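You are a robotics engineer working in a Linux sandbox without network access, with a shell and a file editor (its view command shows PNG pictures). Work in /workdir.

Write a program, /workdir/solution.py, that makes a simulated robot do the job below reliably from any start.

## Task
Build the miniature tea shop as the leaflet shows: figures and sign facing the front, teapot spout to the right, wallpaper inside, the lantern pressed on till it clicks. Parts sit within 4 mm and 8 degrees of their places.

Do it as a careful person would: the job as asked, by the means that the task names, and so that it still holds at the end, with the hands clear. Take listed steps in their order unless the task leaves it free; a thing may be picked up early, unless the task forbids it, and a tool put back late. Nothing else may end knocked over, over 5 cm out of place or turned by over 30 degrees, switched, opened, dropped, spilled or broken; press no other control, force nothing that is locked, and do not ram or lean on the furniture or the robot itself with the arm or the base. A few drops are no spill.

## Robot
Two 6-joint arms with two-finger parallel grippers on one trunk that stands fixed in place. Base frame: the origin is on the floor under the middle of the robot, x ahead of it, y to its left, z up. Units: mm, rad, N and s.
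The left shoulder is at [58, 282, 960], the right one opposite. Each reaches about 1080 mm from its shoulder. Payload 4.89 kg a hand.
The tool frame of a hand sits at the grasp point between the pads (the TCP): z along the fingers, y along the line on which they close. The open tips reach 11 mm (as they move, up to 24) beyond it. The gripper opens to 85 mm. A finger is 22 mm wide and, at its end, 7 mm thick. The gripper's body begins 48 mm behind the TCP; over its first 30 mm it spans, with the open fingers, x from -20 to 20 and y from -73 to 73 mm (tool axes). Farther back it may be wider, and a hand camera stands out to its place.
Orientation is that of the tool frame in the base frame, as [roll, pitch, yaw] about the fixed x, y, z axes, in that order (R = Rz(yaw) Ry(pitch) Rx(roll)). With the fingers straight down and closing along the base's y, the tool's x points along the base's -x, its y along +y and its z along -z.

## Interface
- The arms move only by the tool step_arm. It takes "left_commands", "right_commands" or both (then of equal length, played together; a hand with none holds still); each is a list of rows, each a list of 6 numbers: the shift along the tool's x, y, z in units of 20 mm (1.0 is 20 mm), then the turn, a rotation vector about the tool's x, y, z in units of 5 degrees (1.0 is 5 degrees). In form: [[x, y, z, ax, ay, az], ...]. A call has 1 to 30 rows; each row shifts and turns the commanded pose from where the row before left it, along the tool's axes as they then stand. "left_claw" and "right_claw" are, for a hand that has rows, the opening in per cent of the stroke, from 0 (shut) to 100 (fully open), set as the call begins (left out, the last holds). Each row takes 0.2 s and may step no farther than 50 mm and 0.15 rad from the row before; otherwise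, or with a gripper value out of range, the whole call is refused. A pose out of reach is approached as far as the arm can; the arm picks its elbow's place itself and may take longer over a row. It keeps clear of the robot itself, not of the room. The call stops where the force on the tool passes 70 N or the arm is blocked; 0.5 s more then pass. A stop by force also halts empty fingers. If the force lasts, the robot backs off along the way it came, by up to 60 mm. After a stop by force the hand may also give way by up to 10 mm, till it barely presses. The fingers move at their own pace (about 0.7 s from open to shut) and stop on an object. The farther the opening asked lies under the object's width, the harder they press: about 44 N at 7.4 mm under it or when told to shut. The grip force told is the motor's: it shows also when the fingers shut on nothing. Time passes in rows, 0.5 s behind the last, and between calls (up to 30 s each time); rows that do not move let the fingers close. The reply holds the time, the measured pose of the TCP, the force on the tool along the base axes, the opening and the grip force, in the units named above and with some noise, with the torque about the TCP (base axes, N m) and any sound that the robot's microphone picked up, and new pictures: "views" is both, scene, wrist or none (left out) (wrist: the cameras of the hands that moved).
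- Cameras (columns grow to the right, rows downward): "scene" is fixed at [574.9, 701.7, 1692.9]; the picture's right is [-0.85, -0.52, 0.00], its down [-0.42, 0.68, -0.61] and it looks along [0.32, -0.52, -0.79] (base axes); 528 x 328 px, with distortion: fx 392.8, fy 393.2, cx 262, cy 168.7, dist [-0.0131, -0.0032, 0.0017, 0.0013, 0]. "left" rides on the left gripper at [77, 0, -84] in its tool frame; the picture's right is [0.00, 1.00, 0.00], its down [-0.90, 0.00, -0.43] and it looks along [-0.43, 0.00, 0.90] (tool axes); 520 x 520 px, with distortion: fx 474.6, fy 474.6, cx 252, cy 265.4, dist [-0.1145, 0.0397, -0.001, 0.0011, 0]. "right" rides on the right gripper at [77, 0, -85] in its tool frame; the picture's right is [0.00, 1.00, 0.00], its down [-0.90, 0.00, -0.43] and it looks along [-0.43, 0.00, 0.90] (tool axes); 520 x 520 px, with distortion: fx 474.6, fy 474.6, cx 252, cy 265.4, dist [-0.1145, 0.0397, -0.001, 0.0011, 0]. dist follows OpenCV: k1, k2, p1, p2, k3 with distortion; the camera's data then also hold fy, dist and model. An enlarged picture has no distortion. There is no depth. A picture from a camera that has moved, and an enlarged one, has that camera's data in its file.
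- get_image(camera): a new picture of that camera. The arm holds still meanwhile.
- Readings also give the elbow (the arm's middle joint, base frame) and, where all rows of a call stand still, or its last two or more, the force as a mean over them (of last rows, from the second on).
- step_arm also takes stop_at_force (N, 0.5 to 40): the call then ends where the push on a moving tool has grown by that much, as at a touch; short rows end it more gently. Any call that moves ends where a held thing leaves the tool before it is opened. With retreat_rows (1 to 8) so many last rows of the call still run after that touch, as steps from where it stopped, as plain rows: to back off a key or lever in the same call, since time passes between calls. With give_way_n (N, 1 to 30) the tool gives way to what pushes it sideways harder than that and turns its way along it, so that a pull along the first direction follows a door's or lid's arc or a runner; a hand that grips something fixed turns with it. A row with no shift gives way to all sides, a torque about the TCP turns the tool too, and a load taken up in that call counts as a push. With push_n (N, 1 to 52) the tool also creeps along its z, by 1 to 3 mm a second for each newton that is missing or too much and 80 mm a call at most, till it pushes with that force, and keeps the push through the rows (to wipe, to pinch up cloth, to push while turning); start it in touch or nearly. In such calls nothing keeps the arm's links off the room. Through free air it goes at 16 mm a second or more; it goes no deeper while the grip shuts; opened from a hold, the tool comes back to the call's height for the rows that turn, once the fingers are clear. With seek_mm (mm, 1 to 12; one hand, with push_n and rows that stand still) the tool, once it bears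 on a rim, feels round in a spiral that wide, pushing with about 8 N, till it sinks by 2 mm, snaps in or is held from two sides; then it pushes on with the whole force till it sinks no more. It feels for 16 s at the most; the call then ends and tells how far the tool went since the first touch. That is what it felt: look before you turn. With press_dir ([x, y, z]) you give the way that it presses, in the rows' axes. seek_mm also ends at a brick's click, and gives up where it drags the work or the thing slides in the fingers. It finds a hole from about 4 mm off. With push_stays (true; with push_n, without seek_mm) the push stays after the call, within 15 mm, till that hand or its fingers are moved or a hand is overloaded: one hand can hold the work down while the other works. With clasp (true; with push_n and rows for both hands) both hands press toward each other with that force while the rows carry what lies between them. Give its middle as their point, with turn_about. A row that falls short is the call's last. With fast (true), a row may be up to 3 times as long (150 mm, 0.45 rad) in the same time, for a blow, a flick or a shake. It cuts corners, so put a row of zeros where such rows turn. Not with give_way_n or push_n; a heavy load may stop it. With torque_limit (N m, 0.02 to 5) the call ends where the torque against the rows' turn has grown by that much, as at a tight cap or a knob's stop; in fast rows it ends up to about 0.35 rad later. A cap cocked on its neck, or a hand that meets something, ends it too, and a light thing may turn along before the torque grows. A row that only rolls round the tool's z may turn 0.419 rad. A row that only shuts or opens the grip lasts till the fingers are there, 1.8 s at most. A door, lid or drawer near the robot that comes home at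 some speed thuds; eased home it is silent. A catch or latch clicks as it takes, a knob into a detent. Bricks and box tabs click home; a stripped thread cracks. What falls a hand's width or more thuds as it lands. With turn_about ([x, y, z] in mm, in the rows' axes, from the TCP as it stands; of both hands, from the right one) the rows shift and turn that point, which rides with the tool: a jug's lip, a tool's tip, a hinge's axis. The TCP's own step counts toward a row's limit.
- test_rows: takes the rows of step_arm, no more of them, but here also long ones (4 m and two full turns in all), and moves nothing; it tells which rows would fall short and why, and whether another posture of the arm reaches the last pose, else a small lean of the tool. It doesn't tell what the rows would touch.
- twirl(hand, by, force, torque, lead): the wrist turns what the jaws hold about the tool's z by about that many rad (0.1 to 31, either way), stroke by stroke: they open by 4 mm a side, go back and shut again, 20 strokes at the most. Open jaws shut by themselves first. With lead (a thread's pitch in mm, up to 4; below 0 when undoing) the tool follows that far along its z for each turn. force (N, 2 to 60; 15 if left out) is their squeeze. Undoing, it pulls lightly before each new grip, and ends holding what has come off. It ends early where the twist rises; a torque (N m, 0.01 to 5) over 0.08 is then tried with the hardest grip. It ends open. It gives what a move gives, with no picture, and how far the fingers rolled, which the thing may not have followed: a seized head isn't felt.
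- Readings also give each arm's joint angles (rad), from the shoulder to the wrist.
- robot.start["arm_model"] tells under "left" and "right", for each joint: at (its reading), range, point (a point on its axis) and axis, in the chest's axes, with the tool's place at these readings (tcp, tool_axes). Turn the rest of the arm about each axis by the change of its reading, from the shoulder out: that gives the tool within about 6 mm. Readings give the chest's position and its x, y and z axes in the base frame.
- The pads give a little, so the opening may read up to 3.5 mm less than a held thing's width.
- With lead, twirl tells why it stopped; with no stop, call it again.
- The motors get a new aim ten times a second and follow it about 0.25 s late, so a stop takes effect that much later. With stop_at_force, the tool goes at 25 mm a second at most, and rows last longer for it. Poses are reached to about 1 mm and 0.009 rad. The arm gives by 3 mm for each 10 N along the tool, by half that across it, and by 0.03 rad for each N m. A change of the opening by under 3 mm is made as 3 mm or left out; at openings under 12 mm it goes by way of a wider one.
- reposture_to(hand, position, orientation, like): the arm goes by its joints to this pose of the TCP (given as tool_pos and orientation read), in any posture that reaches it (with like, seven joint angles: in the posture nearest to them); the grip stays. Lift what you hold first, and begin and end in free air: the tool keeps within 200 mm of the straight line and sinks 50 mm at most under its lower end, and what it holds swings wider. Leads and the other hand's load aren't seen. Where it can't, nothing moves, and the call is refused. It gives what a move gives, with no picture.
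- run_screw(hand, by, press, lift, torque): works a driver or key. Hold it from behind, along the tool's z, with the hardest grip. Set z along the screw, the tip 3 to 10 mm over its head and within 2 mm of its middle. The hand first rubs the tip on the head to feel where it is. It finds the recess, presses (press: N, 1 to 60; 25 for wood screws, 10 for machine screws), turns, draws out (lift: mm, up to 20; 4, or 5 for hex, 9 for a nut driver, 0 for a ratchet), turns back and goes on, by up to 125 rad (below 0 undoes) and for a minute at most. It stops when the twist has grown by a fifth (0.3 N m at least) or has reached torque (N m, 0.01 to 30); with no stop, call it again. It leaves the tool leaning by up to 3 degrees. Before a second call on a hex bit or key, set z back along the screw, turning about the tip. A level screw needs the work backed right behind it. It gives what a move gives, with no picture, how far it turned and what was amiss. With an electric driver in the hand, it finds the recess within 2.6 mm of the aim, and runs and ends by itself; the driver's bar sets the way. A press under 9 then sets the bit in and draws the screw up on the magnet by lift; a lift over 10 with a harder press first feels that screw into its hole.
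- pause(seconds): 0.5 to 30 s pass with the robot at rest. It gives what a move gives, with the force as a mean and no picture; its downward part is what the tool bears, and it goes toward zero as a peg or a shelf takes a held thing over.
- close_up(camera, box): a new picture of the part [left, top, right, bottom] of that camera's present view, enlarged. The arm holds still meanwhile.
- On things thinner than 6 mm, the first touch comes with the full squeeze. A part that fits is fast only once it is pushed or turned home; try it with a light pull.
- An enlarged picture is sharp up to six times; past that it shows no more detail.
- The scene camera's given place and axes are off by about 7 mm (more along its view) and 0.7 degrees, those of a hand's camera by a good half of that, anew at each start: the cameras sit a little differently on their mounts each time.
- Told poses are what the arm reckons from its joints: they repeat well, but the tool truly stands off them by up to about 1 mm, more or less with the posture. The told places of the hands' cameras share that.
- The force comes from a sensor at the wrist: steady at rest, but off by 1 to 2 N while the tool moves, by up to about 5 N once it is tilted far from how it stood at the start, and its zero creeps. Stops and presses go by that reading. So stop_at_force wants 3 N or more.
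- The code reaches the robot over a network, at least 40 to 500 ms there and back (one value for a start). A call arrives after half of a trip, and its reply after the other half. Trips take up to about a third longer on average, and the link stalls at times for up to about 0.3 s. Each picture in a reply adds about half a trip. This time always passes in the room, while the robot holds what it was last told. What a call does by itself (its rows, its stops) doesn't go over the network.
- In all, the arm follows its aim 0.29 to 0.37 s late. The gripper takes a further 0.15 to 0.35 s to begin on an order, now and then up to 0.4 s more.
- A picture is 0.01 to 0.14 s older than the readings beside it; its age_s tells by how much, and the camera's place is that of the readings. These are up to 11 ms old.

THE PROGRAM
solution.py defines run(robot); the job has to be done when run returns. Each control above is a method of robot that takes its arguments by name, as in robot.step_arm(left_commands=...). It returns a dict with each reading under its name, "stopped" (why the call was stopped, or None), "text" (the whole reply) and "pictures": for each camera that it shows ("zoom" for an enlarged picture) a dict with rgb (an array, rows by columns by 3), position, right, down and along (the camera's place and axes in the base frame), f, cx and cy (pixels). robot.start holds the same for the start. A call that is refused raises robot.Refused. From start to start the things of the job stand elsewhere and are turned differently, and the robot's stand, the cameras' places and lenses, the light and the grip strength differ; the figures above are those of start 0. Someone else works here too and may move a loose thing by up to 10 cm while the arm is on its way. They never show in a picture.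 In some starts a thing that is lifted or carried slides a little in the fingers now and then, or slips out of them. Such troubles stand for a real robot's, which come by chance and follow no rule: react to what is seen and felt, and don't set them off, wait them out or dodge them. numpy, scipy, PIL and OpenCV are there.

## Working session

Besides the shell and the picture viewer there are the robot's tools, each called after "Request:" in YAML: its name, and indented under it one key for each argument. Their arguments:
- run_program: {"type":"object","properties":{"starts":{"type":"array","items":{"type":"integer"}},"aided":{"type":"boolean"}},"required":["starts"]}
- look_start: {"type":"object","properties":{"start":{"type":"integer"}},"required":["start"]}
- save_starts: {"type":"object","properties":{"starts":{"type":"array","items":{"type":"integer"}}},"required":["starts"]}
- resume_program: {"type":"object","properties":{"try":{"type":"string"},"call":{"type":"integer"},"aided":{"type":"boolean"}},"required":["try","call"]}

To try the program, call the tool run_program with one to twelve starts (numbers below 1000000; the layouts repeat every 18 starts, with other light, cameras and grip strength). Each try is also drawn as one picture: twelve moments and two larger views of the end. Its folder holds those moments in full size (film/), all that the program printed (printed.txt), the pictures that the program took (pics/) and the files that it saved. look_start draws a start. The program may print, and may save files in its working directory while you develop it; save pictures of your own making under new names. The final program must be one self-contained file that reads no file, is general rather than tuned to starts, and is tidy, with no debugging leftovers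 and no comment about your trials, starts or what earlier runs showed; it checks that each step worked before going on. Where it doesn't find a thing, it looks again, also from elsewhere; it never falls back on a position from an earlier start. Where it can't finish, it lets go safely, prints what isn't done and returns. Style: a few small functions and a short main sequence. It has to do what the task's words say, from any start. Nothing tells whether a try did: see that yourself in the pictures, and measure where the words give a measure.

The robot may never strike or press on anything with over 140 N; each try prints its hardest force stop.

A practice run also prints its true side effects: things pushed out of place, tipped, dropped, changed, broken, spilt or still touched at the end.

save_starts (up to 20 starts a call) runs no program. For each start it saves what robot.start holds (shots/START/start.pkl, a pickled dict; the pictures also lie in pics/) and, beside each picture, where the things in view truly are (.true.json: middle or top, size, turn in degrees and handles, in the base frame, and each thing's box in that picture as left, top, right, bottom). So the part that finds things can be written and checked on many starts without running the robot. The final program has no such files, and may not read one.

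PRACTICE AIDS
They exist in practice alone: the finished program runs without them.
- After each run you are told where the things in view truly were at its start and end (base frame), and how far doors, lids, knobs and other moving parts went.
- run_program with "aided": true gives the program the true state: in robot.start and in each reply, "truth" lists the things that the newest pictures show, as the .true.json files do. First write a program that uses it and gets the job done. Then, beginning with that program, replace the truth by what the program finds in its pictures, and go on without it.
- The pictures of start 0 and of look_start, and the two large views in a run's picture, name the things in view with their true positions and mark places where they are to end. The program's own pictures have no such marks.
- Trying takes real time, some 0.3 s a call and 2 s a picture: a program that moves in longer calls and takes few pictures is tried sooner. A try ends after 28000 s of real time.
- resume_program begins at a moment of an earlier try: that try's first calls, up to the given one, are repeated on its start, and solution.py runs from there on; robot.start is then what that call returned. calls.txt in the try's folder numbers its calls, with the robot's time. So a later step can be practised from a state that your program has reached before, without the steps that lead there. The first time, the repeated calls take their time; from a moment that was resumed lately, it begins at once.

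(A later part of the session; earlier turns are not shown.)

```bash
cd /workdir && cat src/30_arm.py src/40_plan.py src/45_rescue.py
```

```text
# ---------------------------------------------------------------- arms

DOWN = place(pitch=180)
STROKE = 85.0
STILL = [0.0] * 6


def hand_pose(x, y, z, yaw, tilt, roll=0.0):
    """Fingers down and camera toward -x, then tilted about the closing line (tips toward +x), then turned."""
    return place(x, y, z, yaw, -tilt, roll) @ DOWN


def posture(side, poses):
    """For tool poses: the spare reach, the wrist's bend, the last joint's angle, the bearing, the wrist's height."""
    mirror = np.array([1, side, 1])
    axes = poses[:, :3, :3] * mirror * mirror[:, None]
    wrist = poses[:, :3, 3] * mirror - (60, 420, 960) - 242 * axes[:, :, 2]
    bearing = np.arctan2(wrist[:, 1], wrist[:, 0]) + np.arcsin(134 / np.hypot(wrist[:, 0], wrist[:, 1]).clip(134))
    ahead = np.c_[np.cos(bearing), np.sin(bearing), 0 * bearing]
    link = np.cross(axes[:, :, 2], np.cross((0, 0, 1), ahead))
    bend = np.linalg.norm(link, axis=1)
    link /= bend[:, None]
    end = wrist - 100 * link
    roll = np.arctan2(-(link * axes[:, :, 1]).sum(1), -(link * axes[:, :, 0]).sum(1))
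    return 817 - np.hypot((end * ahead).sum(1), end[:, 2]), bend, roll, bearing, end[:, 2] + 960


def reachable(side, poses, spare=8.0, roll_limit=2.92):
    reach, bend, roll, _, height = posture(side, np.reshape(poses, (-1, 4, 4)))
    return (reach > spare) & (reach < 600) & (bend > 0.35) & (np.abs(roll) < roll_limit) & (height > TABLE + 115)


class Arm:
    def __init__(self, robot, name):
        self.robot, self.name, self.side = robot, name, 1 if name == 'left' else -1
        self.eye, self.reply, self.base = Eye(), robot.start, np.array([60.0, 420.0 * self.side])
        self.aim, self.heard = self.tool, []

    def reading(self, name):
        return np.array(self.reply[f'{self.name}_{name}'], float)

    @property
    def tool(self):
        roll, pitch, yaw = np.degrees(self.reading('orientation'))
        return place(*self.reading('tool_pos'), yaw, pitch, roll)

    @property
    def opening(self):
        return float(self.reading('opening'))

    def distance(self, pose):
        return np.linalg.norm((self.tool - pose)[:3, 3])

    def send(self, rows, opening=None, **options):
        """Plays the rows. Returns why they were stopped, or None."""
        if opening is not None:
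            options[f'{self.name}_claw'] = float(np.clip(100 * opening / STROKE, 0, 100))
        for first in range(0, len(rows), 30):
            self.reply = self.robot.step_arm(**{f'{self.name}_commands': rows[first:first + 30]}, **options)
            self.heard += [line for line in self.reply['text'].splitlines() if 'heard' in line]
            if self.reply['stopped']:
                break
        return self.reply['stopped']

    def follow(self, poses, **options):
        poses = [self.aim] + list(poses)
        rows = [(untwist(inv(a) @ b) / (20, 20, 20, 5, 5, 5)).tolist() for a, b in zip(poses, poses[1:])]
        stopped = self.send(rows + [STILL], **options)
        astray = self.distance(poses[-1]) > 5 or np.linalg.norm(untwist(inv(self.tool) @ poses[-1])[3:]) > 1
        self.aim = self.tool if stopped or astray else poses[-1]
        return stopped

    def coordinates(self, pose):
        """The arguments of hand_pose, with the yaw counted as far round as the last joint has to turn."""
        roll, pitch, yaw = Rotation.from_matrix((pose @ DOWN)[:3, :3]).as_euler('xyz', degrees=True)
        _, _, last, bearing, _ = posture(self.side, pose[None])
        about = self.side * np.degrees(last + bearing)[0]
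        return np.r_[pose[:3, 3], about + wrap(yaw - about), -pitch, roll]

    def path(self, corners, step):
        """Poses along straight lines between poses, drawn in toward the shoulder where the reach ends."""
        corners, poses = [self.coordinates(corner) for corner in corners], []
        for a, b in zip(corners, corners[1:]):
            count = int(max(np.linalg.norm((b - a)[:3]) / step, np.linalg.norm((b - a)[3:]) / 7)) + 1
            poses += [hand_pose(*point) for point in np.linspace(a, b, count + 1)[1:]]
        poses = np.array(poses)
        for _ in range(3):
            inward = self.base - poses[:, :2, 3]
            lack = (3 - posture(self.side, poses)[0]).clip(0)
            poses[:, :2, 3] += inward * (lack / np.linalg.norm(inward, axis=1))[:, None]
        return poses

    def go(self, goal, step=30.0, **options):
        return self.follow(self.path([self.aim, goal], step), **options)

    def settle(self, goal, points=((0, 0, 0),), tolerance=0.6, tries=3):
        """Nudges the hand until the points, given in the tool's frame, are as near as that to where they belong."""
        for _ in range(tries):
            if np.linalg.norm(apply(self.tool, points) - apply(goal, points), axis=1).max() < tolerance:
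                break
            self.aim = goal @ twist(0.6 * untwist(inv(goal) @ self.tool))
            self.go(goal)

    def lift(self, height, **options):
        return self.go(backed(self.aim, height), **options)

    def press(self, force, **options):
        """Pushes straight down."""
        self.send([STILL] * 4, push_n=force, press_dir=(-self.aim[2, :3]).tolist(), **options)
        self.aim = self.tool

    def grip(self, opening):
        self.send([STILL] * 3, opening)

    def look(self):
        picture = self.robot.get_image(camera=self.name)['pictures'][self.name]
        return View(picture, self.eye, self.tool, self.opening)


# ---------------------------------------------------------------- planning

HOVER = 60.0  # how far over a grip or a seat the hand stops to look
ROOM = ((200, 1400), (-900, 1000))  # the part of the room that the height map covers
CAMERA, SIGHT = np.array([77, 0, -84.5]), np.array([-0.43, 0, 0.903])  # in the tool's frame
TILTS = (0, 12, -12, 20, -20, 28, -28, 35, -35, 42, -42)


@dataclass
class Hold:
    """A way to hold a thing: its width there, the pads' contact in it, and how far from the tips that lies."""
    width: float
    z: float
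    depth: float
    yaws: tuple = tuple(range(0, 360, 10))
    spots: tuple = ((0, 0),)
    lowest: float = 2.5  # the least height of the pads
    cost: float = 0.0


ALONG, ACROSS = (0, 180), (90, 270)  # yaws at which the fingers close along a thing's y, and along its x


def near(yaws, spread):
    return tuple((yaw + turn) % 360 for turn in sorted(range(-spread, spread + 1, 10), key=abs) for yaw in yaws)


def head_holds(z):
    return [Hold(36, z, 8, near(ACROSS, 20)), Hold(36, z, 8, near(ACROSS, 50), cost=1)]


ROUGH = 6  # the cost of a hold that serves only to bring a thing nearer
HOLDS = {
    'urn': [Hold(30, 30, 12)], 'cat': head_holds(38), 'rabbit': head_holds(38), 'frog': head_holds(37),
    'dresser': [Hold(52, 58, 14, ACROSS), Hold(24, 58, 14, ALONG)],
    'counter': [Hold(32, 26, 8, ALONG, tuple((x, 0) for x in (0, -30, 30, -36, 36, -42, 42))),
                Hold(8, 36, 4, spots=((-38, 0), (38, 0)), lowest=32.5, cost=ROUGH)],
    'cake': [Hold(26, 10, 7)], 'stool': [Hold(26, 10, 7)], 'table': [Hold(44, 32, 8)],
    'teapot': [Hold(24, 10, 7, near(ALONG, 10)), Hold(24, 10, 7, near(ALONG, 40), cost=1)],
    'plant pot': [Hold(32, 20, 8)], 'lamp post': [Hold(17, 65, 10)], 'bush': [Hold(34, 9, 6)],
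    'lantern': [Hold(28, 11, 7)], 'sign': [Hold(5, 32, 14, ALONG)],
    'long wall': [Hold(8, 104, 19, ALONG, tuple((x, 0) for x in range(-40, 41, 20)))],
    'short wall': [Hold(8, 110, 19, ALONG), Hold(8, 120, 14, ALONG, cost=2.5)],
    'awning': [Hold(52, 6, 4.5, ALONG, lowest=2)],
    'floor': [Hold(8, 6, 4.5, ALONG, ((0, 6),), 2), Hold(40, 6, 4.5, ACROSS, ((0, 6),), 2, cost=0.3)]}


@dataclass
class Plan:
    """Who takes a thing how, and where it goes; grip is the tool's place in the thing's frame."""
    cost: float
    arm: Arm
    width: float
    grip: np.ndarray
    goal: np.ndarray


@lru_cache(None)
def grips(kind):
    """For each hold of a kind: its width, and the tool's places in the thing's frame with their costs."""
    result = []
    for hold in HOLDS[kind]:
        tip, poses, costs = tip_reach(hold.width), [], []
        for spot, yaw, tilt in product(hold.spots, hold.yaws, TILTS):
            pose = hand_pose(*spot, hold.z, yaw, tilt) @ place(-np.clip(tilt / 5, -6, 6), 0, hold.depth - tip)
            poses.append(raised(pose, max(0, hold.lowest - apply(pose, [(-11, 0, tip), (11, 0, tip)])[:, 2].min())))
            costs.append(hold.cost + abs(spot[0]) / 60 + (tilt / 32) ** 2 + 0.3 * (tilt > 0))
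        result.append((hold.width, np.array(poses), np.array(costs)))
    return result


def crust(xs, ys, zs, step):
    """Points on the faces of a box."""
    grid = np.array(list(product(*(np.linspace(*ends, int(abs(ends[1] - ends[0]) / step) + 2)
                                   for ends in (xs, ys, zs)))))
    return grid[np.isin(grid[:, 0], xs) | np.isin(grid[:, 2], zs[1:])]


@lru_cache(None)
def hand_points(opening):
    """Points on the fingers, the gripper, its camera and the wrist, in the tool's frame."""
    half, tip = opening / 2, tip_reach(opening)
    finger = np.vstack([crust((-11, 11), (half, half + 7), (tip - 37, tip), 6),
                        crust((-7, 7), (half + 10, half + 13), (tip - 37, tip - 6), 7),
                        crust((-14, 14), (half, half + 32), (tip - 52, tip - 41), 8),
                        crust((-14, 14), (half + 24, half + 44), (-78, tip - 56), 9)])
    return np.vstack([finger, finger * (1, -1, 1), crust((-20, 20), (-40, 40), (-100, -48), 10),
                      crust((-54, -29), (-18, 18), (-122, -85), 10), crust((62, 100), (-24, 24), (-119, -83), 10),
                      *(ring(radius, z, count=20) for radius, z in ((40, -103), (42, -135), (48, -170), (75, -242)))])


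def footprint(thing):
    return outline_of(apply(thing.at, corners_of(thing.kind))[:, :2])


def foot_of(kind):
    """The ends of a thing's foot, or its middle if it is round."""
    half = 0 if SYMMETRY[kind] == 0 else corners_of(kind)[:, 0].max()
    return np.array([(-half, 0, 0), (half, 0, 0)])


def footprint_shift(thing, goal):
    """How far a thing's corners are from where they would be at the goal."""
    return np.linalg.norm(apply(thing.at, corners_of(thing.kind)) - apply(goal, corners_of(thing.kind)), axis=1).max()


def stages(start, goal, count):
    """Level places from start to goal."""
    turn = wrap(yaw_of(goal) - yaw_of(start))
    return [place(*part * (goal - start)[:2, 3]) @ start @ place(yaw=part * turn) for part in np.linspace(0, 1, count)]


def swept(slab, goal, margin):
    return outline_of(*(footprint(Thing(slab.kind, at)) for at in stages(slab.at, goal, 4)), margin=margin)


def outline_of(*polygons, margin=0.0):
    """The convex outline around the polygons."""
    points = np.vstack(polygons)[:, None] + ring(margin, 0, count=12 if margin else 1)[:, :2]
    return cv2.convexHull(points.reshape(-1, 2).astype(np.float32))[:, 0]


def overlap(a, b):
    return cv2.intersectConvexConvex(a, b)[0] > 0


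def distance_to(polygon, point):
    """Negative inside."""
    return -cv2.pointPolygonTest(polygon, (float(point[0]), float(point[1])), True)


@lru_cache(None)
def cage(kind):
    """Points on the edges of the box round a kind of thing."""
    ends = np.array([corners_of(kind).min(0), corners_of(kind).max(0)])
    grid = np.array(list(product(*(np.linspace(a, b, int((b - a) / 8) + 2) for a, b in ends.T))))
    return grid[(grid[:, None] == ends).sum((1, 2)) >= 2]


class Terrain:
    """The height of what stands on the table, widened by several margins.

    If wary, it allows for a loose part anywhere, and for a leaflet that stands well forward.
    """
    MARGINS = (1, 2, 4, 14)

    def __init__(self, things, wary=False):
        self.corner = np.array(ROOM)[:, 0]
        heights = np.full(np.ptp(ROOM, axis=1)[::-1], TABLE, np.float32)
        heights += (2.5 * (np.arange(*ROOM[0]) - (1040 if wary else 1115))).clip(0, 280)  # the leaflet
        bodies = [apply(thing.at, piece.points) for thing in things for piece in thing.pieces if not piece.normal]
        for points in sorted(bodies, key=lambda points: points[:, 2].max()):
            hull = cv2.convexHull(np.round((points[:, :2] - self.corner) * 16).astype(np.int32))
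            cv2.fillConvexPoly(heights, hull, float(points[:, 2].max()), shift=4)
        heights = heights.clip(TABLE + 75 * wary)
        self.maps = [cv2.dilate(heights, cv2.getStructuringElement(cv2.MORPH_ELLIPSE, (2 * margin + 1,) * 2))
                     for margin in self.MARGINS]

    def heights(self, spots):
        x, y = (np.clip(spots[..., i] - low + 0.5, 0, high - low - 1).astype(int) for i, (low, high) in enumerate(ROOM))
        return np.array([heights[y, x] for heights in self.maps])

    def depths(self, poses, points):
        """For each margin and pose: how deep the points dip into the terrain."""
        spots = points @ poses[:, :3, :3].transpose(0, 2, 1) + poses[:, None, :3, 3]
        return (self.heights(spots) - spots[..., 2]).max(2)

    def costs(self, arm, poses, openings, rise=HOVER):
        """The cost of each tool pose: infinite where the arm does not reach or the hand has no room."""
        costs, able = np.full(len(poses), np.inf), reachable(arm.side, poses) & reachable(arm.side, raised(poses, rise))
        if able.any():
            tight = self.depths(poses[able], np.vstack([hand_points(opening) for opening in openings])) > -1
            spare = posture(arm.side, raised(poses[able], rise))[0]
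            costs[able] = np.where(tight[0], np.inf, 1.5 * tight[1] + 0.7 * tight[2] + (30 - spare).clip(0) / 40)
        return costs


def best_plan(arms, thing, goal, before, after, rise=HOVER):
    """The cheapest way to take a thing from its place to the goal in one grip, or None."""
    plans, symmetry = [], SYMMETRY[thing.kind]
    for arm, (width, poses, costs) in product(arms, grips(thing.kind)):
        taking = costs + before.costs(arm, thing.at @ poses, (width + 12,))
        if np.isinf(taking).all():
            continue
        goals = [goal, goal @ place(yaw=180)] if symmetry == 180 else [goal]
        for end in goals:
            putting = after.costs(arm, end @ poses, (width, width + 8), rise)
            partners = np.arange(len(poses))
            if symmetry == 0:
                alike = np.abs(poses[:, None, 2] - poses[None, :, 2]).max(2) < 1e-6
                partners = np.where(alike, putting, np.inf).argmin(1)
                putting = np.where(alike, putting, np.inf).min(1)
            best = np.argmin(taking + putting)
            plans.append(Plan((taking + putting)[best], arm, width, poses[best],
                              end @ poses[partners[best]] @ inv(poses[best])))
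    return min((plan for plan in plans if plan.cost < np.inf), key=lambda plan: plan.cost, default=None)


def reach_cost(arm, kind, *places):
    """The cost of the best grip that serves at and over all these places of a thing, by the arm's reach alone."""
    best = np.inf
    for _, poses, costs in grips(kind):
        able = [reachable(arm.side, raised(at @ poses, rise), 18, 2.8) for at in places for rise in (0, HOVER)]
        best = min(best, costs[np.all(able, 0)].min(initial=np.inf))
    return best


def viewing_distance(kind):
    return 150 + 2 * np.linalg.norm(np.ptp(corners_of(kind), axis=0)) ** 0.85


def viewpoint(arm, target, distance, yaws, tilts, terrain):
    """The first pose with these tilts and yaws from which the arm's camera looks at the target, or None."""
    aim = place(*-(CAMERA + distance * SIGHT))
    poses = np.array([hand_pose(*target, yaw, tilt) @ aim for tilt in tilts for yaw in yaws])
    able = reachable(arm.side, poses, 15) & (terrain.depths(poses, hand_points(60))[-1] < -15)
    return poses[able.argmax()] if able.any() else None


# ---------------------------------------------------------------- picking up what has fallen

BOXES = {'dresser': (52, 24, 73), 'counter': (110, 30, 31), 'long wall': (260, 8, 126), 'short wall': (68, 8, 126),
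         'sign': (90, 5, 44), 'awning': (276, 52, 10)}
SLOTS = {'long wall': [(0, 60)], 'short wall': [(x, 60) for x in (-60, 0, 60)], 'sign': [(-70, 0), (70, 0), (0, 60)]}
SECOND_HOLDS = {'table': [(28, 5)], 'lamp post': [(11, 45)], 'rabbit': [(30, 9)], 'cat': [(30, 9)], 'frog': [(30, 9)]}
LYING = (place(pitch=90), place(pitch=-90), place(roll=90), place(roll=-90))


@lru_cache(None)
def free_grips(kind):
    """Like grips, but from all round the thing."""
    pairs = [(width, [(0, 0, z)], [place(yaw=yaw) for yaw in range(0, 180, 10)], list(product((0, -7, 7), (7, 3.5))))
             for width, z in [(HOLDS[kind][0].width, HOLDS[kind][0].z)] + SECOND_HOLDS.get(kind, [])]
    if kind in BOXES:
        pairs, size = [], np.array(BOXES[kind])
        for axis, frame in enumerate((place(yaw=90), place(), place(roll=90))):
            offsets = (size / 2 - 14).clip(0) * (np.arange(3) != axis)
            spots = sorted(set(product(*np.outer(offsets, (-1, 0, 1)) + [[0], [0], [size[2] / 2]])))
            if size[axis] < 75:
                pairs.append((size[axis], spots, [frame], [(0, z) for z in (14, 9, *np.arange(6, -5, -0.8))]))
    result = []
    for width, spots, frames, tips in pairs:
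        turns = np.array([frame @ hand_pose(0, 0, 0, yaw, tilt) for frame in frames for yaw in ALONG
                          for tilt in range(0, 360, 15)])
        poses = [place(*spot) @ turns @ place(x, 0, z - tip_reach(width)) for spot in spots for x, z in tips]
        costs = [np.linalg.norm(spot - middle_of(kind)) / 100 + abs(x) / 10 for spot in spots for x, _ in tips]
        result.append((width, np.vstack(poses), np.repeat(costs, len(turns))))
    return result


def contact_costs(kind, poses, width):
    """The less of a thing the pads touch the higher; infinite where it would meet another part of the hand."""
    points, _, _, area = skin(kind, 6000)
    x, y, z = ((points - poses[:, None, :3, 3]) @ poses[:, :3, :3]).transpose(2, 0, 1)
    behind = tip_reach(width) - z
    inside = (np.abs(x) < 11) & (behind > 0)
    touched = area * np.minimum(*((inside & (side * y > width / 2 - 1.5)).sum(1) for side in (-1, 1)))
    clash = (behind > np.where(np.abs(x) < 24, 45, 90)) & (np.abs(x) < 105) | inside & (np.abs(y) > width / 2 + 1.5)
    return np.where(clash.any(1) | (touched < 12), np.inf, 80 / touched.clip(1))


def slant_costs(poses):
    """The hand should point down, with its camera on the upper side and its pads upright."""
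    camera, roll, down = poses[:, 2, 0], poses[:, 2, 1], -poses[:, 2, 2]
    costs = np.where(camera > 0, 2, 4) * camera ** 2 + 4 * roll ** 2
    return np.where((down > 0.45) & (np.abs(roll) < 0.7), costs, np.inf)


def pickups(arms, thing, terrain):
    """For each arm and width: the grips that it has room for on a fallen thing, and their costs."""
    result = []
    for arm, (width, poses, costs) in product(arms, free_grips(thing.kind)):
        costs = costs + slant_costs(thing.at @ poses)
        able = costs < np.inf
        costs[able] += terrain.costs(arm, thing.at @ poses[able], (width, width + 12))
        able = costs < np.inf
        result.append((arm, width, poses[able], costs[able] + contact_costs(thing.kind, poses[able], width)))
    return result


def turning_plan(options, goals, terrain):
    """The cheapest way to put a thing at one of the goals, which have the same side up, by the pickups; or None."""
    plans = []
    for arm, width, poses, costs in options if len(goals) else []:
        costs = costs + slant_costs(goals[0] @ poses) + 199 * np.abs((goals[0] @ poses)[:, 2, 1])
        chosen = [i for i in np.argsort(costs)[:40] if costs[i] < 20]
        for rank, goal in enumerate(goals if chosen else []):
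            total = costs[chosen] + terrain.costs(arm, goal @ poses[chosen], (width, width + 8)) + rank / len(goals)
            plans.append(Plan(total.min(), arm, width, poses[chosen][total.argmin()], goal))
    return min((plan for plan in plans if plan.cost < np.inf), key=lambda plan: plan.cost, default=None)


def resting(kind, attitude):
    """A thing in that attitude, set on the origin."""
    corners = apply(attitude, corners_of(kind))
    return place(*-(corners.min(0) + corners.max(0))[:2] / 2, -corners[:, 2].min()) @ attitude
```

```bash
cd /workdir && sed -n 1,330p src/50_shop.py
```

```text
# ---------------------------------------------------------------- the job

@dataclass
class Step:
    """A part and its seat on the floor or the awning.

    engage is how far it slides on; rise, how high it comes in; berth, how far in front of the seat it comes down.
    """
    kind: str
    seat: np.ndarray
    engage: float = 9.0
    rise: float = HOVER
    berth: float = 0.0
    on: str = 'floor'


FURNISHINGS = [
    Step('urn', place(80, 54)), Step('cat', place(0, 52)), Step('dresser', place(-78, 55)),
    Step('counter', place(0, 6)), Step('cake', place(38, 6, 31)), Step('teapot', place(-38, 6, 31)),
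    Step('stool', place(-108, -60)), Step('table', place(-62, -60)), Step('stool', place(-16, -60)),
    Step('frog', place(-108, -60, 18)), Step('rabbit', place(-16, -60, 18)),
    Step('plant pot', place(52, -64)), Step('lamp post', place(112, -64)),
    Step('bush', place(52, -64, 31)), Step('lantern', place(112, -64, 67))]
WALLS = [Step('long wall', place(0, 82, -14), 14, 100), Step('short wall', place(-126, 42, -14, 90), 14, 100, 20),
         Step('short wall', place(126, 42, -14, -90), 14, 100, 20)]
AWNING, SIGN = Step('awning', place(0, 42, 112), 10, 40), Step('sign', place(0, 0, -2), 12, 40, on='awning')
STEPS = FURNISHINGS + WALLS + [AWNING, SIGN]
SURVEY = {'right': ((860, -390, 540, 155, -25), (860, -130, 540, 175, -25), (950, -200, 480, 10, 12)),
          'left': ((860, 450, 540, -150, -25), (860, 170, 540, -170, -25), (960, 380, 520, 0, 20))}
TRIES = 6
DROPS = (0, 5, 10, 15)  # how far a thing may have slid down between the pads
ROLLING = ('cat', 'frog', 'rabbit', 'teapot')  # what has a front and may roll between the pads


@dataclass
class Load:
    """A thing in a hand: its place in the tool's frame, and where a free fit to the hand's picture puts it."""
    thing: Thing
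    held: np.ndarray
    seen: np.ndarray


class Workshop:
    def __init__(self, robot):
        self.right, self.left = self.arms = Arm(robot, 'right'), Arm(robot, 'left')
        self.floor, self.rack = Thing('floor'), Thing('rack')
        self.things = ([self.floor, self.rack] + [Thing(step.kind) for step in FURNISHINGS + [AWNING]]
                       + [Thing(kind, place(x, y, -RACK_SLOT), self.rack) for kind, x, y in RACKED])
        self.fitted, self.table = [], None

    def others(self, *but):
        return [thing for thing in self.things if thing.known and thing not in but]

    def loose(self, *kinds):
        """The parts that are not yet in the shop, of these kinds or of all."""
        return [thing for thing in self.things[2:] if thing not in self.fitted and (thing.kind in kinds or not kinds)]

    def support(self, step):
        return next(thing for thing in self.things if thing.kind == step.on)

    # ---- moving about

    def travel(self, arm, goal, load=None, opening=None):
        """Goes up, across everything on the table, and down."""
        points, carried = hand_points(round(arm.opening if opening is None else opening)), load and load.thing
        if load:
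            points = np.vstack([points, apply(load.held, cage(carried.kind))])
        level = max(arm.aim[2, 3], goal[2, 3])
        ends = [raised(pose, level - pose[2, 3]) for pose in (arm.aim, goal)]
        dip = Terrain(self.others(carried), wary=True).depths(arm.path(ends, 8), points)[-1].max()
        up, over = (raised(pose, max(0, dip + (25 if load else 15))) for pose in ends)
        end = over if load else goal
        stopped = arm.follow(arm.path([arm.aim, up, up, over, over, end], 35), opening=opening)
        if not stopped and arm.distance(end) < 100 and arm.distance(goal) > 5:
            stopped = arm.go(goal, step=10, stop_at_force=7)
        if stopped:
            raise Trouble(f'the {arm.name} hand was stopped on its way ({stopped})')
        if arm.distance(goal) > 10:
            raise Blocked(f'the {arm.name} hand did not get through')

    def park(self, arm):
        pose = hand_pose(480, 560 * arm.side, 1080, 0, 0)
        if arm.distance(pose) > 20:
            self.travel(arm, pose)

    def partner(self, arm):
        return self.left if arm is self.right else self.right

    def nearest_arm(self, point):
        return min(self.arms, key=lambda arm: np.linalg.norm(arm.base - point[:2]))

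    # ---- looking

    def sights(self, views, thing):
        return sights_of(views, self.others(thing))

    def views_of(self, arm, target, distance, yaws, count, tilt=0, aside=False):
        """Up to count pictures of a point, with the hand near the first of the yaws that the arm can manage.

        With aside the other hand stays over the point, and this one has to keep its tilt.
        """
        if not aside:
            self.park(self.partner(arm))
        terrain = Terrain(self.others())
        tilts = sorted(TILTS + (50, 58), key=lambda other: abs(other - tilt))[:3 if aside else None]
        poses = [viewpoint(arm, target, distance, near([yaw * arm.side], 20), tilts, terrain) for yaw in yaws]
        views = []
        for pose in sorted([pose for pose in poses if pose is not None][:count], key=lambda p: arm.coordinates(p)[3]):
            with suppress(Blocked):
                self.travel(arm, pose, opening=STROKE)
                views.append(arm.look())
        if aside:
            self.park(arm)
        return views

    def overview(self, arm):
        self.park(self.partner(arm))
        views = []
        for x, y, distance, yaw, tilt in SURVEY[arm.name]:
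            self.travel(arm, hand_pose(x, y, TABLE, yaw, tilt) @ place(*-(CAMERA + distance * SIGHT)), opening=STROKE)
            views.append(arm.look())
        learn_cast(arm.eye, views[:2])
        return views

    def seek(self, things, views):
        """Finds those of the things whose places are not known, from closer by if the views do not show them."""
        for spot in [None] * 2 + [(x, y, TABLE) for y in (-380, -130, 120, 400) for x in (730, 950)]:
            missing = [thing for thing in things if not thing.known and not thing.base]
            if spot and missing:
                views = self.views_of(self.nearest_arm(spot), spot, 380, (0, -150, -60, 60), 2)
            full = Thing('full rack')
            if self.rack in missing and len(self.loose(*SUNK)) == len(RACKED):
                missing[missing.index(self.rack)] = full
            detect(views, missing, self.others())
            self.rack.local = full.local if full.known else self.rack.local
        missing = [thing.kind for thing in things if not thing.known]
        if missing:
            raise Trouble(f'not found: {", ".join(missing)}')

    def survey(self):
        """Finds the floor, checks both cameras on it, and then finds all else."""
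        views = self.overview(self.right) + self.overview(self.left)
        self.floor.local = spot_floor(views)
        self.seek([self.floor], views)
        for arm in (self.left, self.right):
            far = self.views_of(arm, self.floor.at[:3, 3], 330, (20, -70, -165, 90, -115), 3)
            self.floor.at = learn_mount(arm.eye, far, self.floor.at, (-15, -5, 5, 15))
            close = self.views_of(arm, self.floor.at[:3, 3], 190, (0, -90, -170, 80, -45, -130), 4)
            self.floor.at = learn_mount(arm.eye, far + close, self.floor.at)
            views += far
        self.seek(self.things, views)
        for thing in self.loose(*SUNK):
            thing.at = fit_any_way_round(self.sights(views, thing), thing, thing.at).at
        self.table = outline_of(*map(footprint, self.things))

    def take_stock(self):
        """Looks the table over and finds whatever is no longer where it was."""
        views = self.overview(self.right) + self.overview(self.left)
        if self.floor.known:  # its chequer fits in more than one place
            places = [self.floor.at] + candidates(sights_of(views, []), 'floor', 3)
            found = fit_any_way_round(self.sights(views, self.floor), self.floor, *places)
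            self.floor.local = found.at if found.merit > PLAUSIBLE else None
        for thing in [self.rack] + self.loose():
            if thing.fallen:
                thing.lose(thing.middle)
            elif thing.known and not self.refit(thing, views) and not thing.base:
                thing.lose()
        self.seek([self.floor, self.rack], views)
        for thing in self.loose():
            if thing.clue is not None:
                self.hunt(thing)
        detect(views, [thing for thing in self.loose() if not thing.known], self.others())
        for thing in self.loose():
            if not thing.known:
                thing.lose(Thing(thing.kind, fit_fallen(views, thing.kind, self.others(), AREA).at).middle)
                self.hunt(thing)
        self.seek(self.things, views)

    def hunt(self, thing):
        """Looks round its clue for a thing that may have fallen over, first widely and then from close by."""
        spot, views = np.r_[thing.clue[:2], TABLE + 30], []
        for distance, scope in ((360, 160), (viewing_distance(thing.kind), 60)):
            views += self.views_of(self.nearest_arm(spot), spot, distance, (0, -120, 120, -180, -60, 60), 4)
            found = fit_fallen(views, thing.kind, self.others(thing), np.add.outer(spot[:2], (-scope, scope)))
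            thing.local, thing.clue = found.at, None
            spot = thing.middle
        if found.merit < PLAUSIBLE:
            return thing.lose()
        levels = [(self.support(step), step.seat[2, 3]) for step in STEPS if step.kind == thing.kind]
        for base, level in levels + [(self.rack, -RACK_SLOT)] * (thing.kind in SUNK) + [(None, TABLE)]:
            local = inv(base.at) @ found.at if base else found.at
            if (lean_of(local) < (3 if thing.kind in SUNK else 8) and abs(local[2, 3] - level) < 3
                    and (not base or distance_to(footprint(base), spot) < 0)):
                thing.local, thing.base = upright(local, level), base

    def refit(self, thing, views):
        """Corrects a thing's place by the views. Tells whether it is there."""
        found = fit_upright(self.sights(views, thing), thing, thing.at, 4)
        if found.merit > PLAUSIBLE:
            thing.at = found.at
        return found.merit > PLAUSIBLE

    def study(self, thing):
        """Looks at a thing from several sides to tell just where it is and which way it faces."""
        middle, distance = apply(thing.at, corners_of(thing.kind).mean(0)), viewing_distance(thing.kind)
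        tilt = 20 if thing.kind == 'dresser' else 0  # its shelves do not show from above
        views = self.views_of(self.nearest_arm(middle), middle, distance, (0, -120, 120, -180, -60, 60), 3, tilt)
        if thing.base and views:
            self.refit(thing.base, views)
            views = self.anchored(views, thing.base, thing.base.at, self.others(thing.base))
        sights = self.sights(views, thing)
        found = views and fit_any_way_round(sights, thing, thing.at)
        if not found or found.merit < PLAUSIBLE:
            thing.lose(middle if thing.base else None)
            raise Trouble(f'the {thing.kind} is not where it should be')
        thing.at = fit(sights, thing.pieces, found.at, (2, 2, 3, 0.7, 2, 2))[0] if thing.base else found.at
        for part in self.loose():
            if part.base is thing:
                self.refit(part, views)

    def orient(self, thing):
        """Makes sure that a part stands upright, and which way it faces where that matters."""
        for _ in range(4):
            if thing.fallen:
                self.carry(thing, *self.rescue_plan(thing))
        if thing.fallen:
            raise Trouble(f'the {thing.kind} does not stay upright')
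        if SYMMETRY[thing.kind] and thing.base is not self.rack:
            self.study(thing)

    def locate(self, view, support, others):
        """The place at which the floor, the rack or the awning shows in a view, or None."""
        at, share, _ = fit(sights_of([view], others), support.pieces, support.at, (3, 3, 1, 0.15, 0.15, 1))
        return at if share > 0.45 else None

    def anchored(self, views, support, at, others):
        """Those views that show the support, with their cameras shifted so that it shows at the given place."""
        result = []
        for view in views:
            shown = self.locate(view, support, others)
            if shown is not None:
                view.told = at @ inv(shown) @ view.told
                result.append(view)
        return result

    # ---- taking and putting

    def seize(self, thing, plan):
        """Closes the fingers on a thing where it stands."""
        arm, planned = plan.arm, thing.at
        self.park(self.partner(arm))
        self.travel(arm, backed(planned @ plan.grip, HOVER), opening=plan.width + 12)
        if not self.refit(thing, [arm.look()]) or np.linalg.norm((thing.at - planned)[:2, 3]) > 6:
            raise Trouble(f'the {thing.kind} is not where it was')
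        pose = thing.at @ plan.grip
        arm.go(backed(pose, 35))
        if arm.go(pose, step=5, stop_at_force=6):
            raise Trouble(f'something is in the way to the {thing.kind}')
        arm.settle(pose)
        arm.grip(0)
        if not holds(plan):
            self.let_go(plan)
            raise Trouble(f'the fingers did not close on the {thing.kind}')

    def in_hand(self, views, tool, thing, held, drops=DROPS):
        """Fits a thing that may have slid between the pads. Returns its place in the tool's frame."""
        sights = sights_of(views, self.others(thing), behind=True)
        pieces, pivot = MODELS[thing.kind], upright(tool, tool[2, 3])
        freedom, fits = (3, 0.4, 3, 0.15, 3, 4 if thing.kind in ROLLING else 0.25), []
        for drop, way in product(drops, {(0, 0, -1), tuple(tool[:3, 2].round(1))}):
            at, share, _ = fit(sights, pieces, place(*np.multiply(drop, way)) @ tool @ held, freedom, pivot)
            fits.append((share * colour_share(sights, pieces, at) - 0.08 * (drop > 0), at))
        return inv(tool) @ max(fits, key=lambda entry: entry[0])[1]

    def take(self, thing, plan):
        """Lifts a seized thing, and notes how it sits in the fingers."""
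        arm, view = plan.arm, plan.arm.look()
        squared = twist(untwist(inv(arm.tool) @ thing.at @ plan.grip) * (1, 0, 1, 0, 1, 0)) @ inv(plan.grip)
        sights = sights_of([view], self.others(thing), behind=True)
        freedom = np.array([1.5, 1.5, 0, 0, 0, 4 * (SYMMETRY[thing.kind] > 0)]) * (not thing.fallen)
        held = inv(arm.tool) @ fit(sights, thing.pieces, arm.tool @ squared, freedom)[0]
        load = Load(thing, held, self.in_hand([view], arm.tool, thing, held, (0,)))
        if arm.lift(16, step=4) or arm.lift(HOVER - 16, step=15) or not holds(plan):
            raise Trouble(f'the {thing.kind} slipped out of the fingers')
        return load

    def inspect(self, arm, load, support, from_aside):
        """Checks on the load, which may have slid, and on what it is to stand on. Returns the latter's place."""
        view, thing = arm.look(), load.thing
        carried = Thing(thing.kind, arm.tool @ load.held)
        around = self.others(support, thing) + [carried]
        at = support.at if support is self.rack else self.locate(view, support, around)
        if at is None:
            raise Trouble(f'the {support.kind} is not where it was')
        support.at = upright(at, support.at[2, 3])
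        if thing.kind not in SUNK or arm.opening > 12:  # else the hand's own camera sees it only edge-on
            seen = self.in_hand([view], arm.tool, thing, load.seen)
            if not sits(thing.kind, seen, load.seen, 1.8, 3):
                load.held, load.seen = seen @ inv(load.seen) @ load.held, seen
        if from_aside or thing.kind in SUNK:
            other, middle = self.partner(arm), apply(carried.at, corners_of(thing.kind).mean(0) / 2)
            yaws = sorted((-45, -10, -80), key=lambda yaw: -abs(wrap(yaw * other.side - yaw_of(arm.tool), 180)))
            views = self.anchored(self.views_of(other, middle, 400, yaws, 2, 35, aside=True), support, at, around)
            load.held = self.in_hand(views, arm.tool, thing, load.held) if views else load.held
        return at

    def lower(self, arm, load, goal, engage):
        """Slides the load onto its seat, feeling for it if need be. Tells whether it got there."""
        pose = goal @ inv(load.held)
        if not arm.go(raised(pose, engage + 3), step=10, stop_at_force=7):
            arm.settle(raised(pose, engage + 3), apply(load.held, foot_of(load.thing.kind)))
            arm.go(raised(pose, -12), step=1.5, stop_at_force=6)
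        if engage and arm.tool[2, 3] - pose[2, 3] > 3:
            arm.press(10, seek_mm=4)
        return arm.tool[2, 3] - pose[2, 3] < (4.5 if engage else 20)

    def let_go(self, plan):
        plan.arm.grip(plan.width + 8)
        plan.arm.lift(20, step=7)
        plan.arm.lift(HOVER - 20)

    def deliver(self, load, plan, goal, support=None, engage=0.0, berth=0.0):
        """Brings the load to the goal, which lies on the table or on a support."""
        arm, seat = plan.arm, support and inv(support.at) @ goal
        hover = support.at @ place(y=-berth) @ seat if support else goal
        self.travel(arm, raised(hover @ inv(load.held), engage + 24), load)
        for again in range(5):
            if support:
                goal = self.inspect(arm, load, support, again) @ seat
            arrived = holds(plan) and self.lower(arm, load, goal, engage)
```

```bash
cd /workdir && sed -n 331,640p src/50_shop.py
```

```text
            if not holds(plan):
                raise Trouble(f'the {load.thing.kind} slipped out of the fingers')
            if arrived:
                return
            arm.lift((goal @ inv(load.held) - arm.aim)[2, 3] + engage + 25, step=4)
        raise Trouble(f'the {load.thing.kind} does not go into its place')

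    def put_back(self, load, plan):
        """Returns a load to where it was taken from; failing that, sets it down under the hand."""
        thing, arm = load.thing, plan.arm
        try:
            self.deliver(load, plan, thing.at, thing.base, RACK_SLOT if thing.base else 0)
        except Trouble:
            if still_holds(plan):
                arm.lift(-3 * HOVER, step=5, stop_at_force=5)
            thing.lose(arm.tool[:3, 3])
        self.let_go(plan)

    def confirm(self, thing, arm):
        """Makes sure that a thing stands where it was put: at a glance if it is round, else from several sides."""
        meant = thing.local
        if lean_of(meant) > 45 or thing.base is self.rack:
            thing.lose(thing.middle)
            self.hunt(thing)
            if not thing.known:
                raise Trouble(f'the {thing.kind} is not where it was put')
            return
        if SYMMETRY[thing.kind] or not (self.refit(thing, [arm.look()]) and sits(thing.kind, thing.local, meant)):
            thing.local = meant
            self.study(thing)
        if thing.base:
            if not sits(thing.kind, thing.local, meant):
                thing.lose(thing.middle)
                raise Trouble(f'the {thing.kind} does not sit right')
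            thing.local = meant

    def carry(self, thing, plan, step=None):
        """Moves a thing by a plan, to a spot on the table or into a step's seat."""
        support, load = step and self.support(step), None
        seat = inv(support.at) @ plan.goal if step else plan.goal
        self.seize(thing, plan)
        try:
            load = self.take(thing, plan)
            self.deliver(load, plan, plan.goal, *((support, step.engage, step.berth) if step else ()))
        except Trouble:
            if still_holds(plan) and load:
                self.put_back(load, plan)
            else:
                thing.lose(plan.arm.tool[:3, 3])
                self.let_go(plan)
            raise
        self.let_go(plan)
        thing.local, thing.base = seat, support
        self.confirm(thing, plan.arm)

    # ---- making room and getting within reach

    def free_places(self, thing, keep_off):
        """Places on the table with room for the thing and the fingers, each with a cost."""
        taken, places = [footprint(other) for other in self.others(thing)] + list(keep_off), []
        yaws = [yaw_of(thing.at), *range(0, SYMMETRY[thing.kind], 45)]
        shapes = [footprint(Thing(thing.kind, place(yaw=yaw))) for yaw in yaws]
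        widened = [[outline_of(shape, margin=margin) for margin in (10, 16, 24, 32)] for shape in shapes]
        radius, low, high = np.linalg.norm(widened[0][-1], axis=1).max(), self.table.min(0), self.table.max(0)
        for spot in np.float32(list(product(np.arange(low[0], high[0], 15), np.arange(low[1], high[1], 15)))):
            gaps = [distance_to(other, spot) for other in taken]
            if distance_to(self.table, spot) > -12 or min(gaps) < 25:
                continue
            around = [other for other, gap in zip(taken, gaps) if gap < radius]
            for yaw, shape, wider in zip(yaws, shapes, widened):
                room = sum(not any(overlap(outline + spot, other) for other in around) for outline in wider)
                if room and max(distance_to(self.table, spot + corner / 2) for corner in shape[::len(shape) // 4]) < 5:
                    cost = np.linalg.norm(spot - thing.at[:2, 3]) / 300 + 0.1 * (yaw != yaws[0]) - 0.4 * room
                    places.append((cost, place(*spot, TABLE, yaw)))
        return places

    def relay_plan(self, thing, step=None, keep_off=()):
        """A plan that puts a thing on a free spot; with a step, one from where it can be taken to its seat."""
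        before, after = Terrain(self.others()), Terrain(self.others(thing))
        seat, arms = step and self.support(step).at @ step.seat, [self.nearest_arm(thing.at[:2, 3])]
        if step:
            arms.append(min(self.arms, key=lambda arm: reach_cost(arm, thing.kind, seat)))

        def handiness(entry):
            return entry[0] + max(0, max(np.linalg.norm(arm.base - entry[1][:2, 3]) for arm in arms) - 860) / 40

        for _, goal in sorted(self.free_places(thing, keep_off), key=handiness)[:400:3]:
            plan = best_plan(self.arms, thing, goal, before, after)
            onward = plan and step and best_plan(self.arms, Thing(thing.kind, plan.goal), seat, after, after, step.rise)
            if plan and (not step or onward and onward.cost < ROUGH):
                return plan
        raise Trouble(f'there is no way to move the {thing.kind}')

    def rests(self, thing, terrain):
        """Groups of places where a fallen thing could be put down, the upright first; and if they are in the rack."""
        kind, taken = thing.kind, [footprint(other) for other in self.others(thing)]

        def unhandiness(spot):
            room = min(90, 70 - distance_to(self.table, spot), *(distance_to(other, spot) for other in taken))
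            arm = self.nearest_arm(self.rack.at[:2, 3] if kind in SLOTS else spot)
            return (max(0, np.linalg.norm(arm.base - spot) - 760) / 50 + np.linalg.norm(spot - thing.middle[:2]) / 400
                    - room / 25)

        grid = np.array(list(product(*(np.arange(*ends, 25) for ends in AREA))))
        spots = sorted((spot for spot in grid if distance_to(self.table, spot) < -15), key=unhandiness)[:12]
        for attitude, yaws in [(place(), range(0, 360, 30))] + list(product(LYING, ([90], [270], [0], [180]))):
            racked = kind in SLOTS and abs(attitude[2, 1]) < 0.5
            stands = [self.rack.at @ place(x, y, 0, yaw) for x, y in SLOTS[kind] for yaw in yaws if yaw in ALONG
                      ] if racked else [place(*spot, TABLE, yaw) for spot in spots for yaw in yaws]
            goals = np.reshape(stands, (-1, 4, 4)) @ resting(kind, attitude)
            yield raised(goals[terrain.depths(goals, cage(kind))[2] < 1], -RACK_SLOT * racked), racked

    def rescue_plan(self, thing):
        """The first of the fewest moves that stand a fallen thing up: its plan, and its step if that ends in the rack."""
        terrain = Terrain(self.others(thing))
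        rests, routes = dict(enumerate(self.rests(thing, terrain))), [(thing.at, None)]
        for at, first in routes:
            options = pickups(self.arms, Thing(thing.kind, at), terrain)
            for number, (goals, racked) in list(rests.items()):
                plan = turning_plan(options, goals, terrain)
                if plan:
                    move = first or (plan, Step(thing.kind, None, RACK_SLOT, on='rack') if racked else None)
                    if number == 0:
                        return move
                    routes.append((plan.goal, move))
                    del rests[number]
        raise Trouble(f'there is no way to stand the {thing.kind} up')

    def slide(self, slab, handle, goal):
        """Clears the way, then draws the floor or the rack over the table by something fixed in it."""
        if footprint_shift(slab, goal) < 8:
            return
        lane = swept(slab, goal, 10)
        for thing in self.loose():
            if not thing.base and overlap(footprint(thing), lane):
                self.orient(thing)
                self.carry(thing, self.relay_plan(thing, keep_off=[lane]))
        plan = best_plan(self.arms, handle, goal @ inv(slab.at) @ handle.at, Terrain(self.others()), Terrain([]))
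        if not plan:
            raise Trouble(f'there is no grip to draw the {slab.kind} by')
        self.seize(handle, plan)
        arm, start = plan.arm, plan.arm.tool
        arm.follow([at @ inv(slab.at) @ arm.aim for at in stages(slab.at, goal, 30)[1:]], stop_at_force=25)
        slab.at = upright(arm.tool @ inv(start) @ slab.at, slab.at[2, 3])
        self.let_go(plan)
        self.study(slab)
        if footprint_shift(slab, goal) > 15:
            raise Trouble(f'the {slab.kind} did not come along')

    def wall_cost(self, rack, floor):
        """How hard it is to bring the remaining walls from the rack to the floor, with those at these places."""
        return sum(3 * reach_cost(self.left, step.kind, rack @ place(x, y, -RACK_SLOT), floor @ step.seat)
                   for step, (_, x, y) in list(zip(WALLS, RACKED))[3 - len(self.loose('long wall', 'short wall')):])

    def floor_goal(self):
        """The place for the floor that has all seats within reach, with the least to be cleared away."""
        loose = [(footprint(thing), 4 if thing.kind == 'awning' else 1) for thing in self.loose() if not thing.base]
        drawn = place(-110) @ self.rack.at
        rack, rack_lane = footprint(self.rack), swept(self.rack, drawn, 5)
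        gap = min(6, min(distance_to(a, corner) for a, b in permutations([rack, footprint(self.floor)])
                         for corner in b) - 1)
        best = (np.inf, self.floor.at)
        for x, y, turn in product(range(0, -221, -10), range(-120, 121, 15), (0, -14, 14, -28, 28)):
            moved, stays = Thing('floor', place(x, y) @ self.floor.at @ place(yaw=turn)), x == y == turn == 0
            shape, lane = footprint(moved), swept(self.floor, moved.at, 10)
            if not stays and (overlap(swept(self.floor, moved.at, gap), rack)
                              or lane[:, 0].min() < self.table[:, 0].min() - 10):
                continue
            cost = 3 * overlap(shape, rack_lane) + (not stays) * (
                1 + np.hypot(x, y) / 300 + abs(turn) / 30 + sum(n for other, n in loose if overlap(other, lane)))
            for step in FURNISHINGS:
                beyond = np.linalg.norm(self.right.base - (moved.at @ step.seat)[:2, 3]) - 890
                cost += min(1.5, (max(beyond, 0) / 130) ** 2)
            if cost < best[0]:
                cost += self.wall_cost(drawn, moved.at) + 3 * reach_cost(self.left, 'awning', moved.at @ AWNING.seat)
            if cost < best[0]:
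                best = (cost, moved.at)
        return best[1]

    def rack_goal(self):
        """The place for the rack that has the walls within reach."""
        best = (np.inf, self.rack.at)
        for x, y in product(range(0, -171, -10), range(-30, 91, 15)):
            goal, stays = place(x, y) @ self.rack.at, x == y == 0
            if not stays and overlap(swept(self.rack, goal, 5), footprint(self.floor)):
                continue
            blocked = any(overlap(swept(self.rack, goal, 10), footprint(thing)) for thing in self.loose('awning'))
            cost = (not stays) * (1 + np.hypot(x, y) / 300 + 3 * blocked)
            cost += self.wall_cost(goal, self.floor.at)
            if cost < best[0]:
                best = (cost, goal)
        return best[1]

    # ---- the steps

    def fetch_floor(self):
        self.slide(self.floor, self.floor, self.floor_goal())

    def move_rack(self, goal=None):
        self.slide(self.rack, self.loose('sign')[0], self.rack_goal() if goal is None else goal)

    def direct_plan(self, thing, step):
        after = Terrain(self.others(thing))
        plan = best_plan(self.arms, thing, self.support(step).at @ step.seat,
                         after if thing.fallen else Terrain(self.others()), after, step.rise)
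        return plan if plan and plan.cost < ROUGH else None

    def install(self, step):
        thing, support = self.loose(step.kind)[0], self.support(step)
        if not (thing.fallen and thing.kind in SUNK and lean_of(thing.at) < 35 and self.direct_plan(thing, step)):
            self.orient(thing)
        if not (thing.base is support and sits(thing.kind, thing.local, step.seat)):
            if thing.base is self.rack and not self.direct_plan(thing, step):
                self.move_rack()
            elif not self.direct_plan(thing, step):
                self.carry(thing, self.relay_plan(thing, step))
            plan = self.direct_plan(thing, step)
            if not plan:
                raise Trouble(f'there is no grip that brings the {thing.kind} to its seat')
            for arm in self.arms:
                arm.heard.clear()
            self.carry(thing, plan, step)
        self.fitted.append(thing)

    def press_lantern(self):
        """Presses on the lantern's cap with the shut finger tips, harder and harder, till it clicks."""
        cap = apply(next(thing for thing in self.fitted if thing.kind == 'lantern').at, (0, 0, 28))
        poses = np.array([hand_pose(*cap, yaw, tilt) @ place(-9 * np.sign(tilt), 0, -tip_reach(0))
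                          for tilt in TILTS for yaw in range(0, 360, 20)])
        costs = [Terrain(self.others()).costs(arm, raised(poses, 4), (0,)) + np.arange(len(poses)) / 30
                 for arm in self.arms]
        side, index = np.unravel_index(np.argmin(costs), np.shape(costs))
        arm, pose = self.arms[side], poses[index]
        self.park(self.partner(arm))
        self.travel(arm, raised(pose, 30), opening=0)
        arm.go(raised(pose, -3), step=3, stop_at_force=5)
        for force in (15, 25, 35, 45, 52):
            if not self.clicked:
                arm.press(force)
        arm.lift(HOVER, step=10)
        if not self.clicked:
            raise Trouble('the lantern did not click')

    @property
    def clicked(self):
        return any(word in sound for arm in self.arms for sound in arm.heard for word in ('snap', 'click'))

    def withdraw(self):
        """Takes the hands up from the work and aside; one may have to wait for the other."""
        for arm in self.arms:
            if arm.tool[2, 3] < TABLE + 200:
                arm.lift(HOVER, step=15)
        for arm in self.arms * 2:
            with suppress(Trouble):
                self.park(arm)

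    def attempt(self, action, *arguments):
        """Does one part of the job; after a mishap it looks the table over and begins that part again."""
        for tries_left in reversed(range(TRIES)):
            try:
                if tries_left < TRIES - 1 and self.table is not None:
                    self.take_stock()
                return action(*arguments)
            except Trouble as trouble:
                print(f'Mishap: {trouble}.')
                self.withdraw()
                if not tries_left:
                    raise


def holds(plan):
    return plan.width - 4.5 < plan.arm.opening < plan.width + 3


def still_holds(plan):
    plan.arm.send([STILL])
    return holds(plan)


def sits(kind, at, meant, shift=3.0, angle=5.0):
    """Whether a thing's foot is within the shift, and its turn and lean are within the angle, of what is meant."""
    off, foot = inv(meant) @ at, foot_of(kind)
    turn = wrap(yaw_of(off), SYMMETRY[kind]) if SYMMETRY[kind] else 0
    off = off @ place(yaw=turn - yaw_of(off))
    return np.linalg.norm(apply(off, foot) - foot, axis=1).max() < shift and max(abs(turn), lean_of(off)) < angle


def build(shop):
    shop.attempt(shop.survey)
    shop.attempt(shop.fetch_floor)
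    for step in FURNISHINGS:
        shop.attempt(shop.install, step)
    shop.attempt(shop.press_lantern)
    shop.attempt(shop.take_stock)
    rack_home = shop.rack.at
    shop.attempt(shop.move_rack)
    for step in WALLS:
        shop.attempt(shop.install, step)
    shop.attempt(shop.move_rack, rack_home)
    shop.attempt(shop.install, AWNING)
    shop.attempt(shop.install, SIGN)


def run(robot):
    shop = Workshop(robot)
    try:
        build(shop)
    except (Trouble, robot.Refused) as trouble:
        print(f'Stopped: {trouble}. Not fitted: {", ".join(thing.kind for thing in shop.loose())}.')
    shop.withdraw()
```

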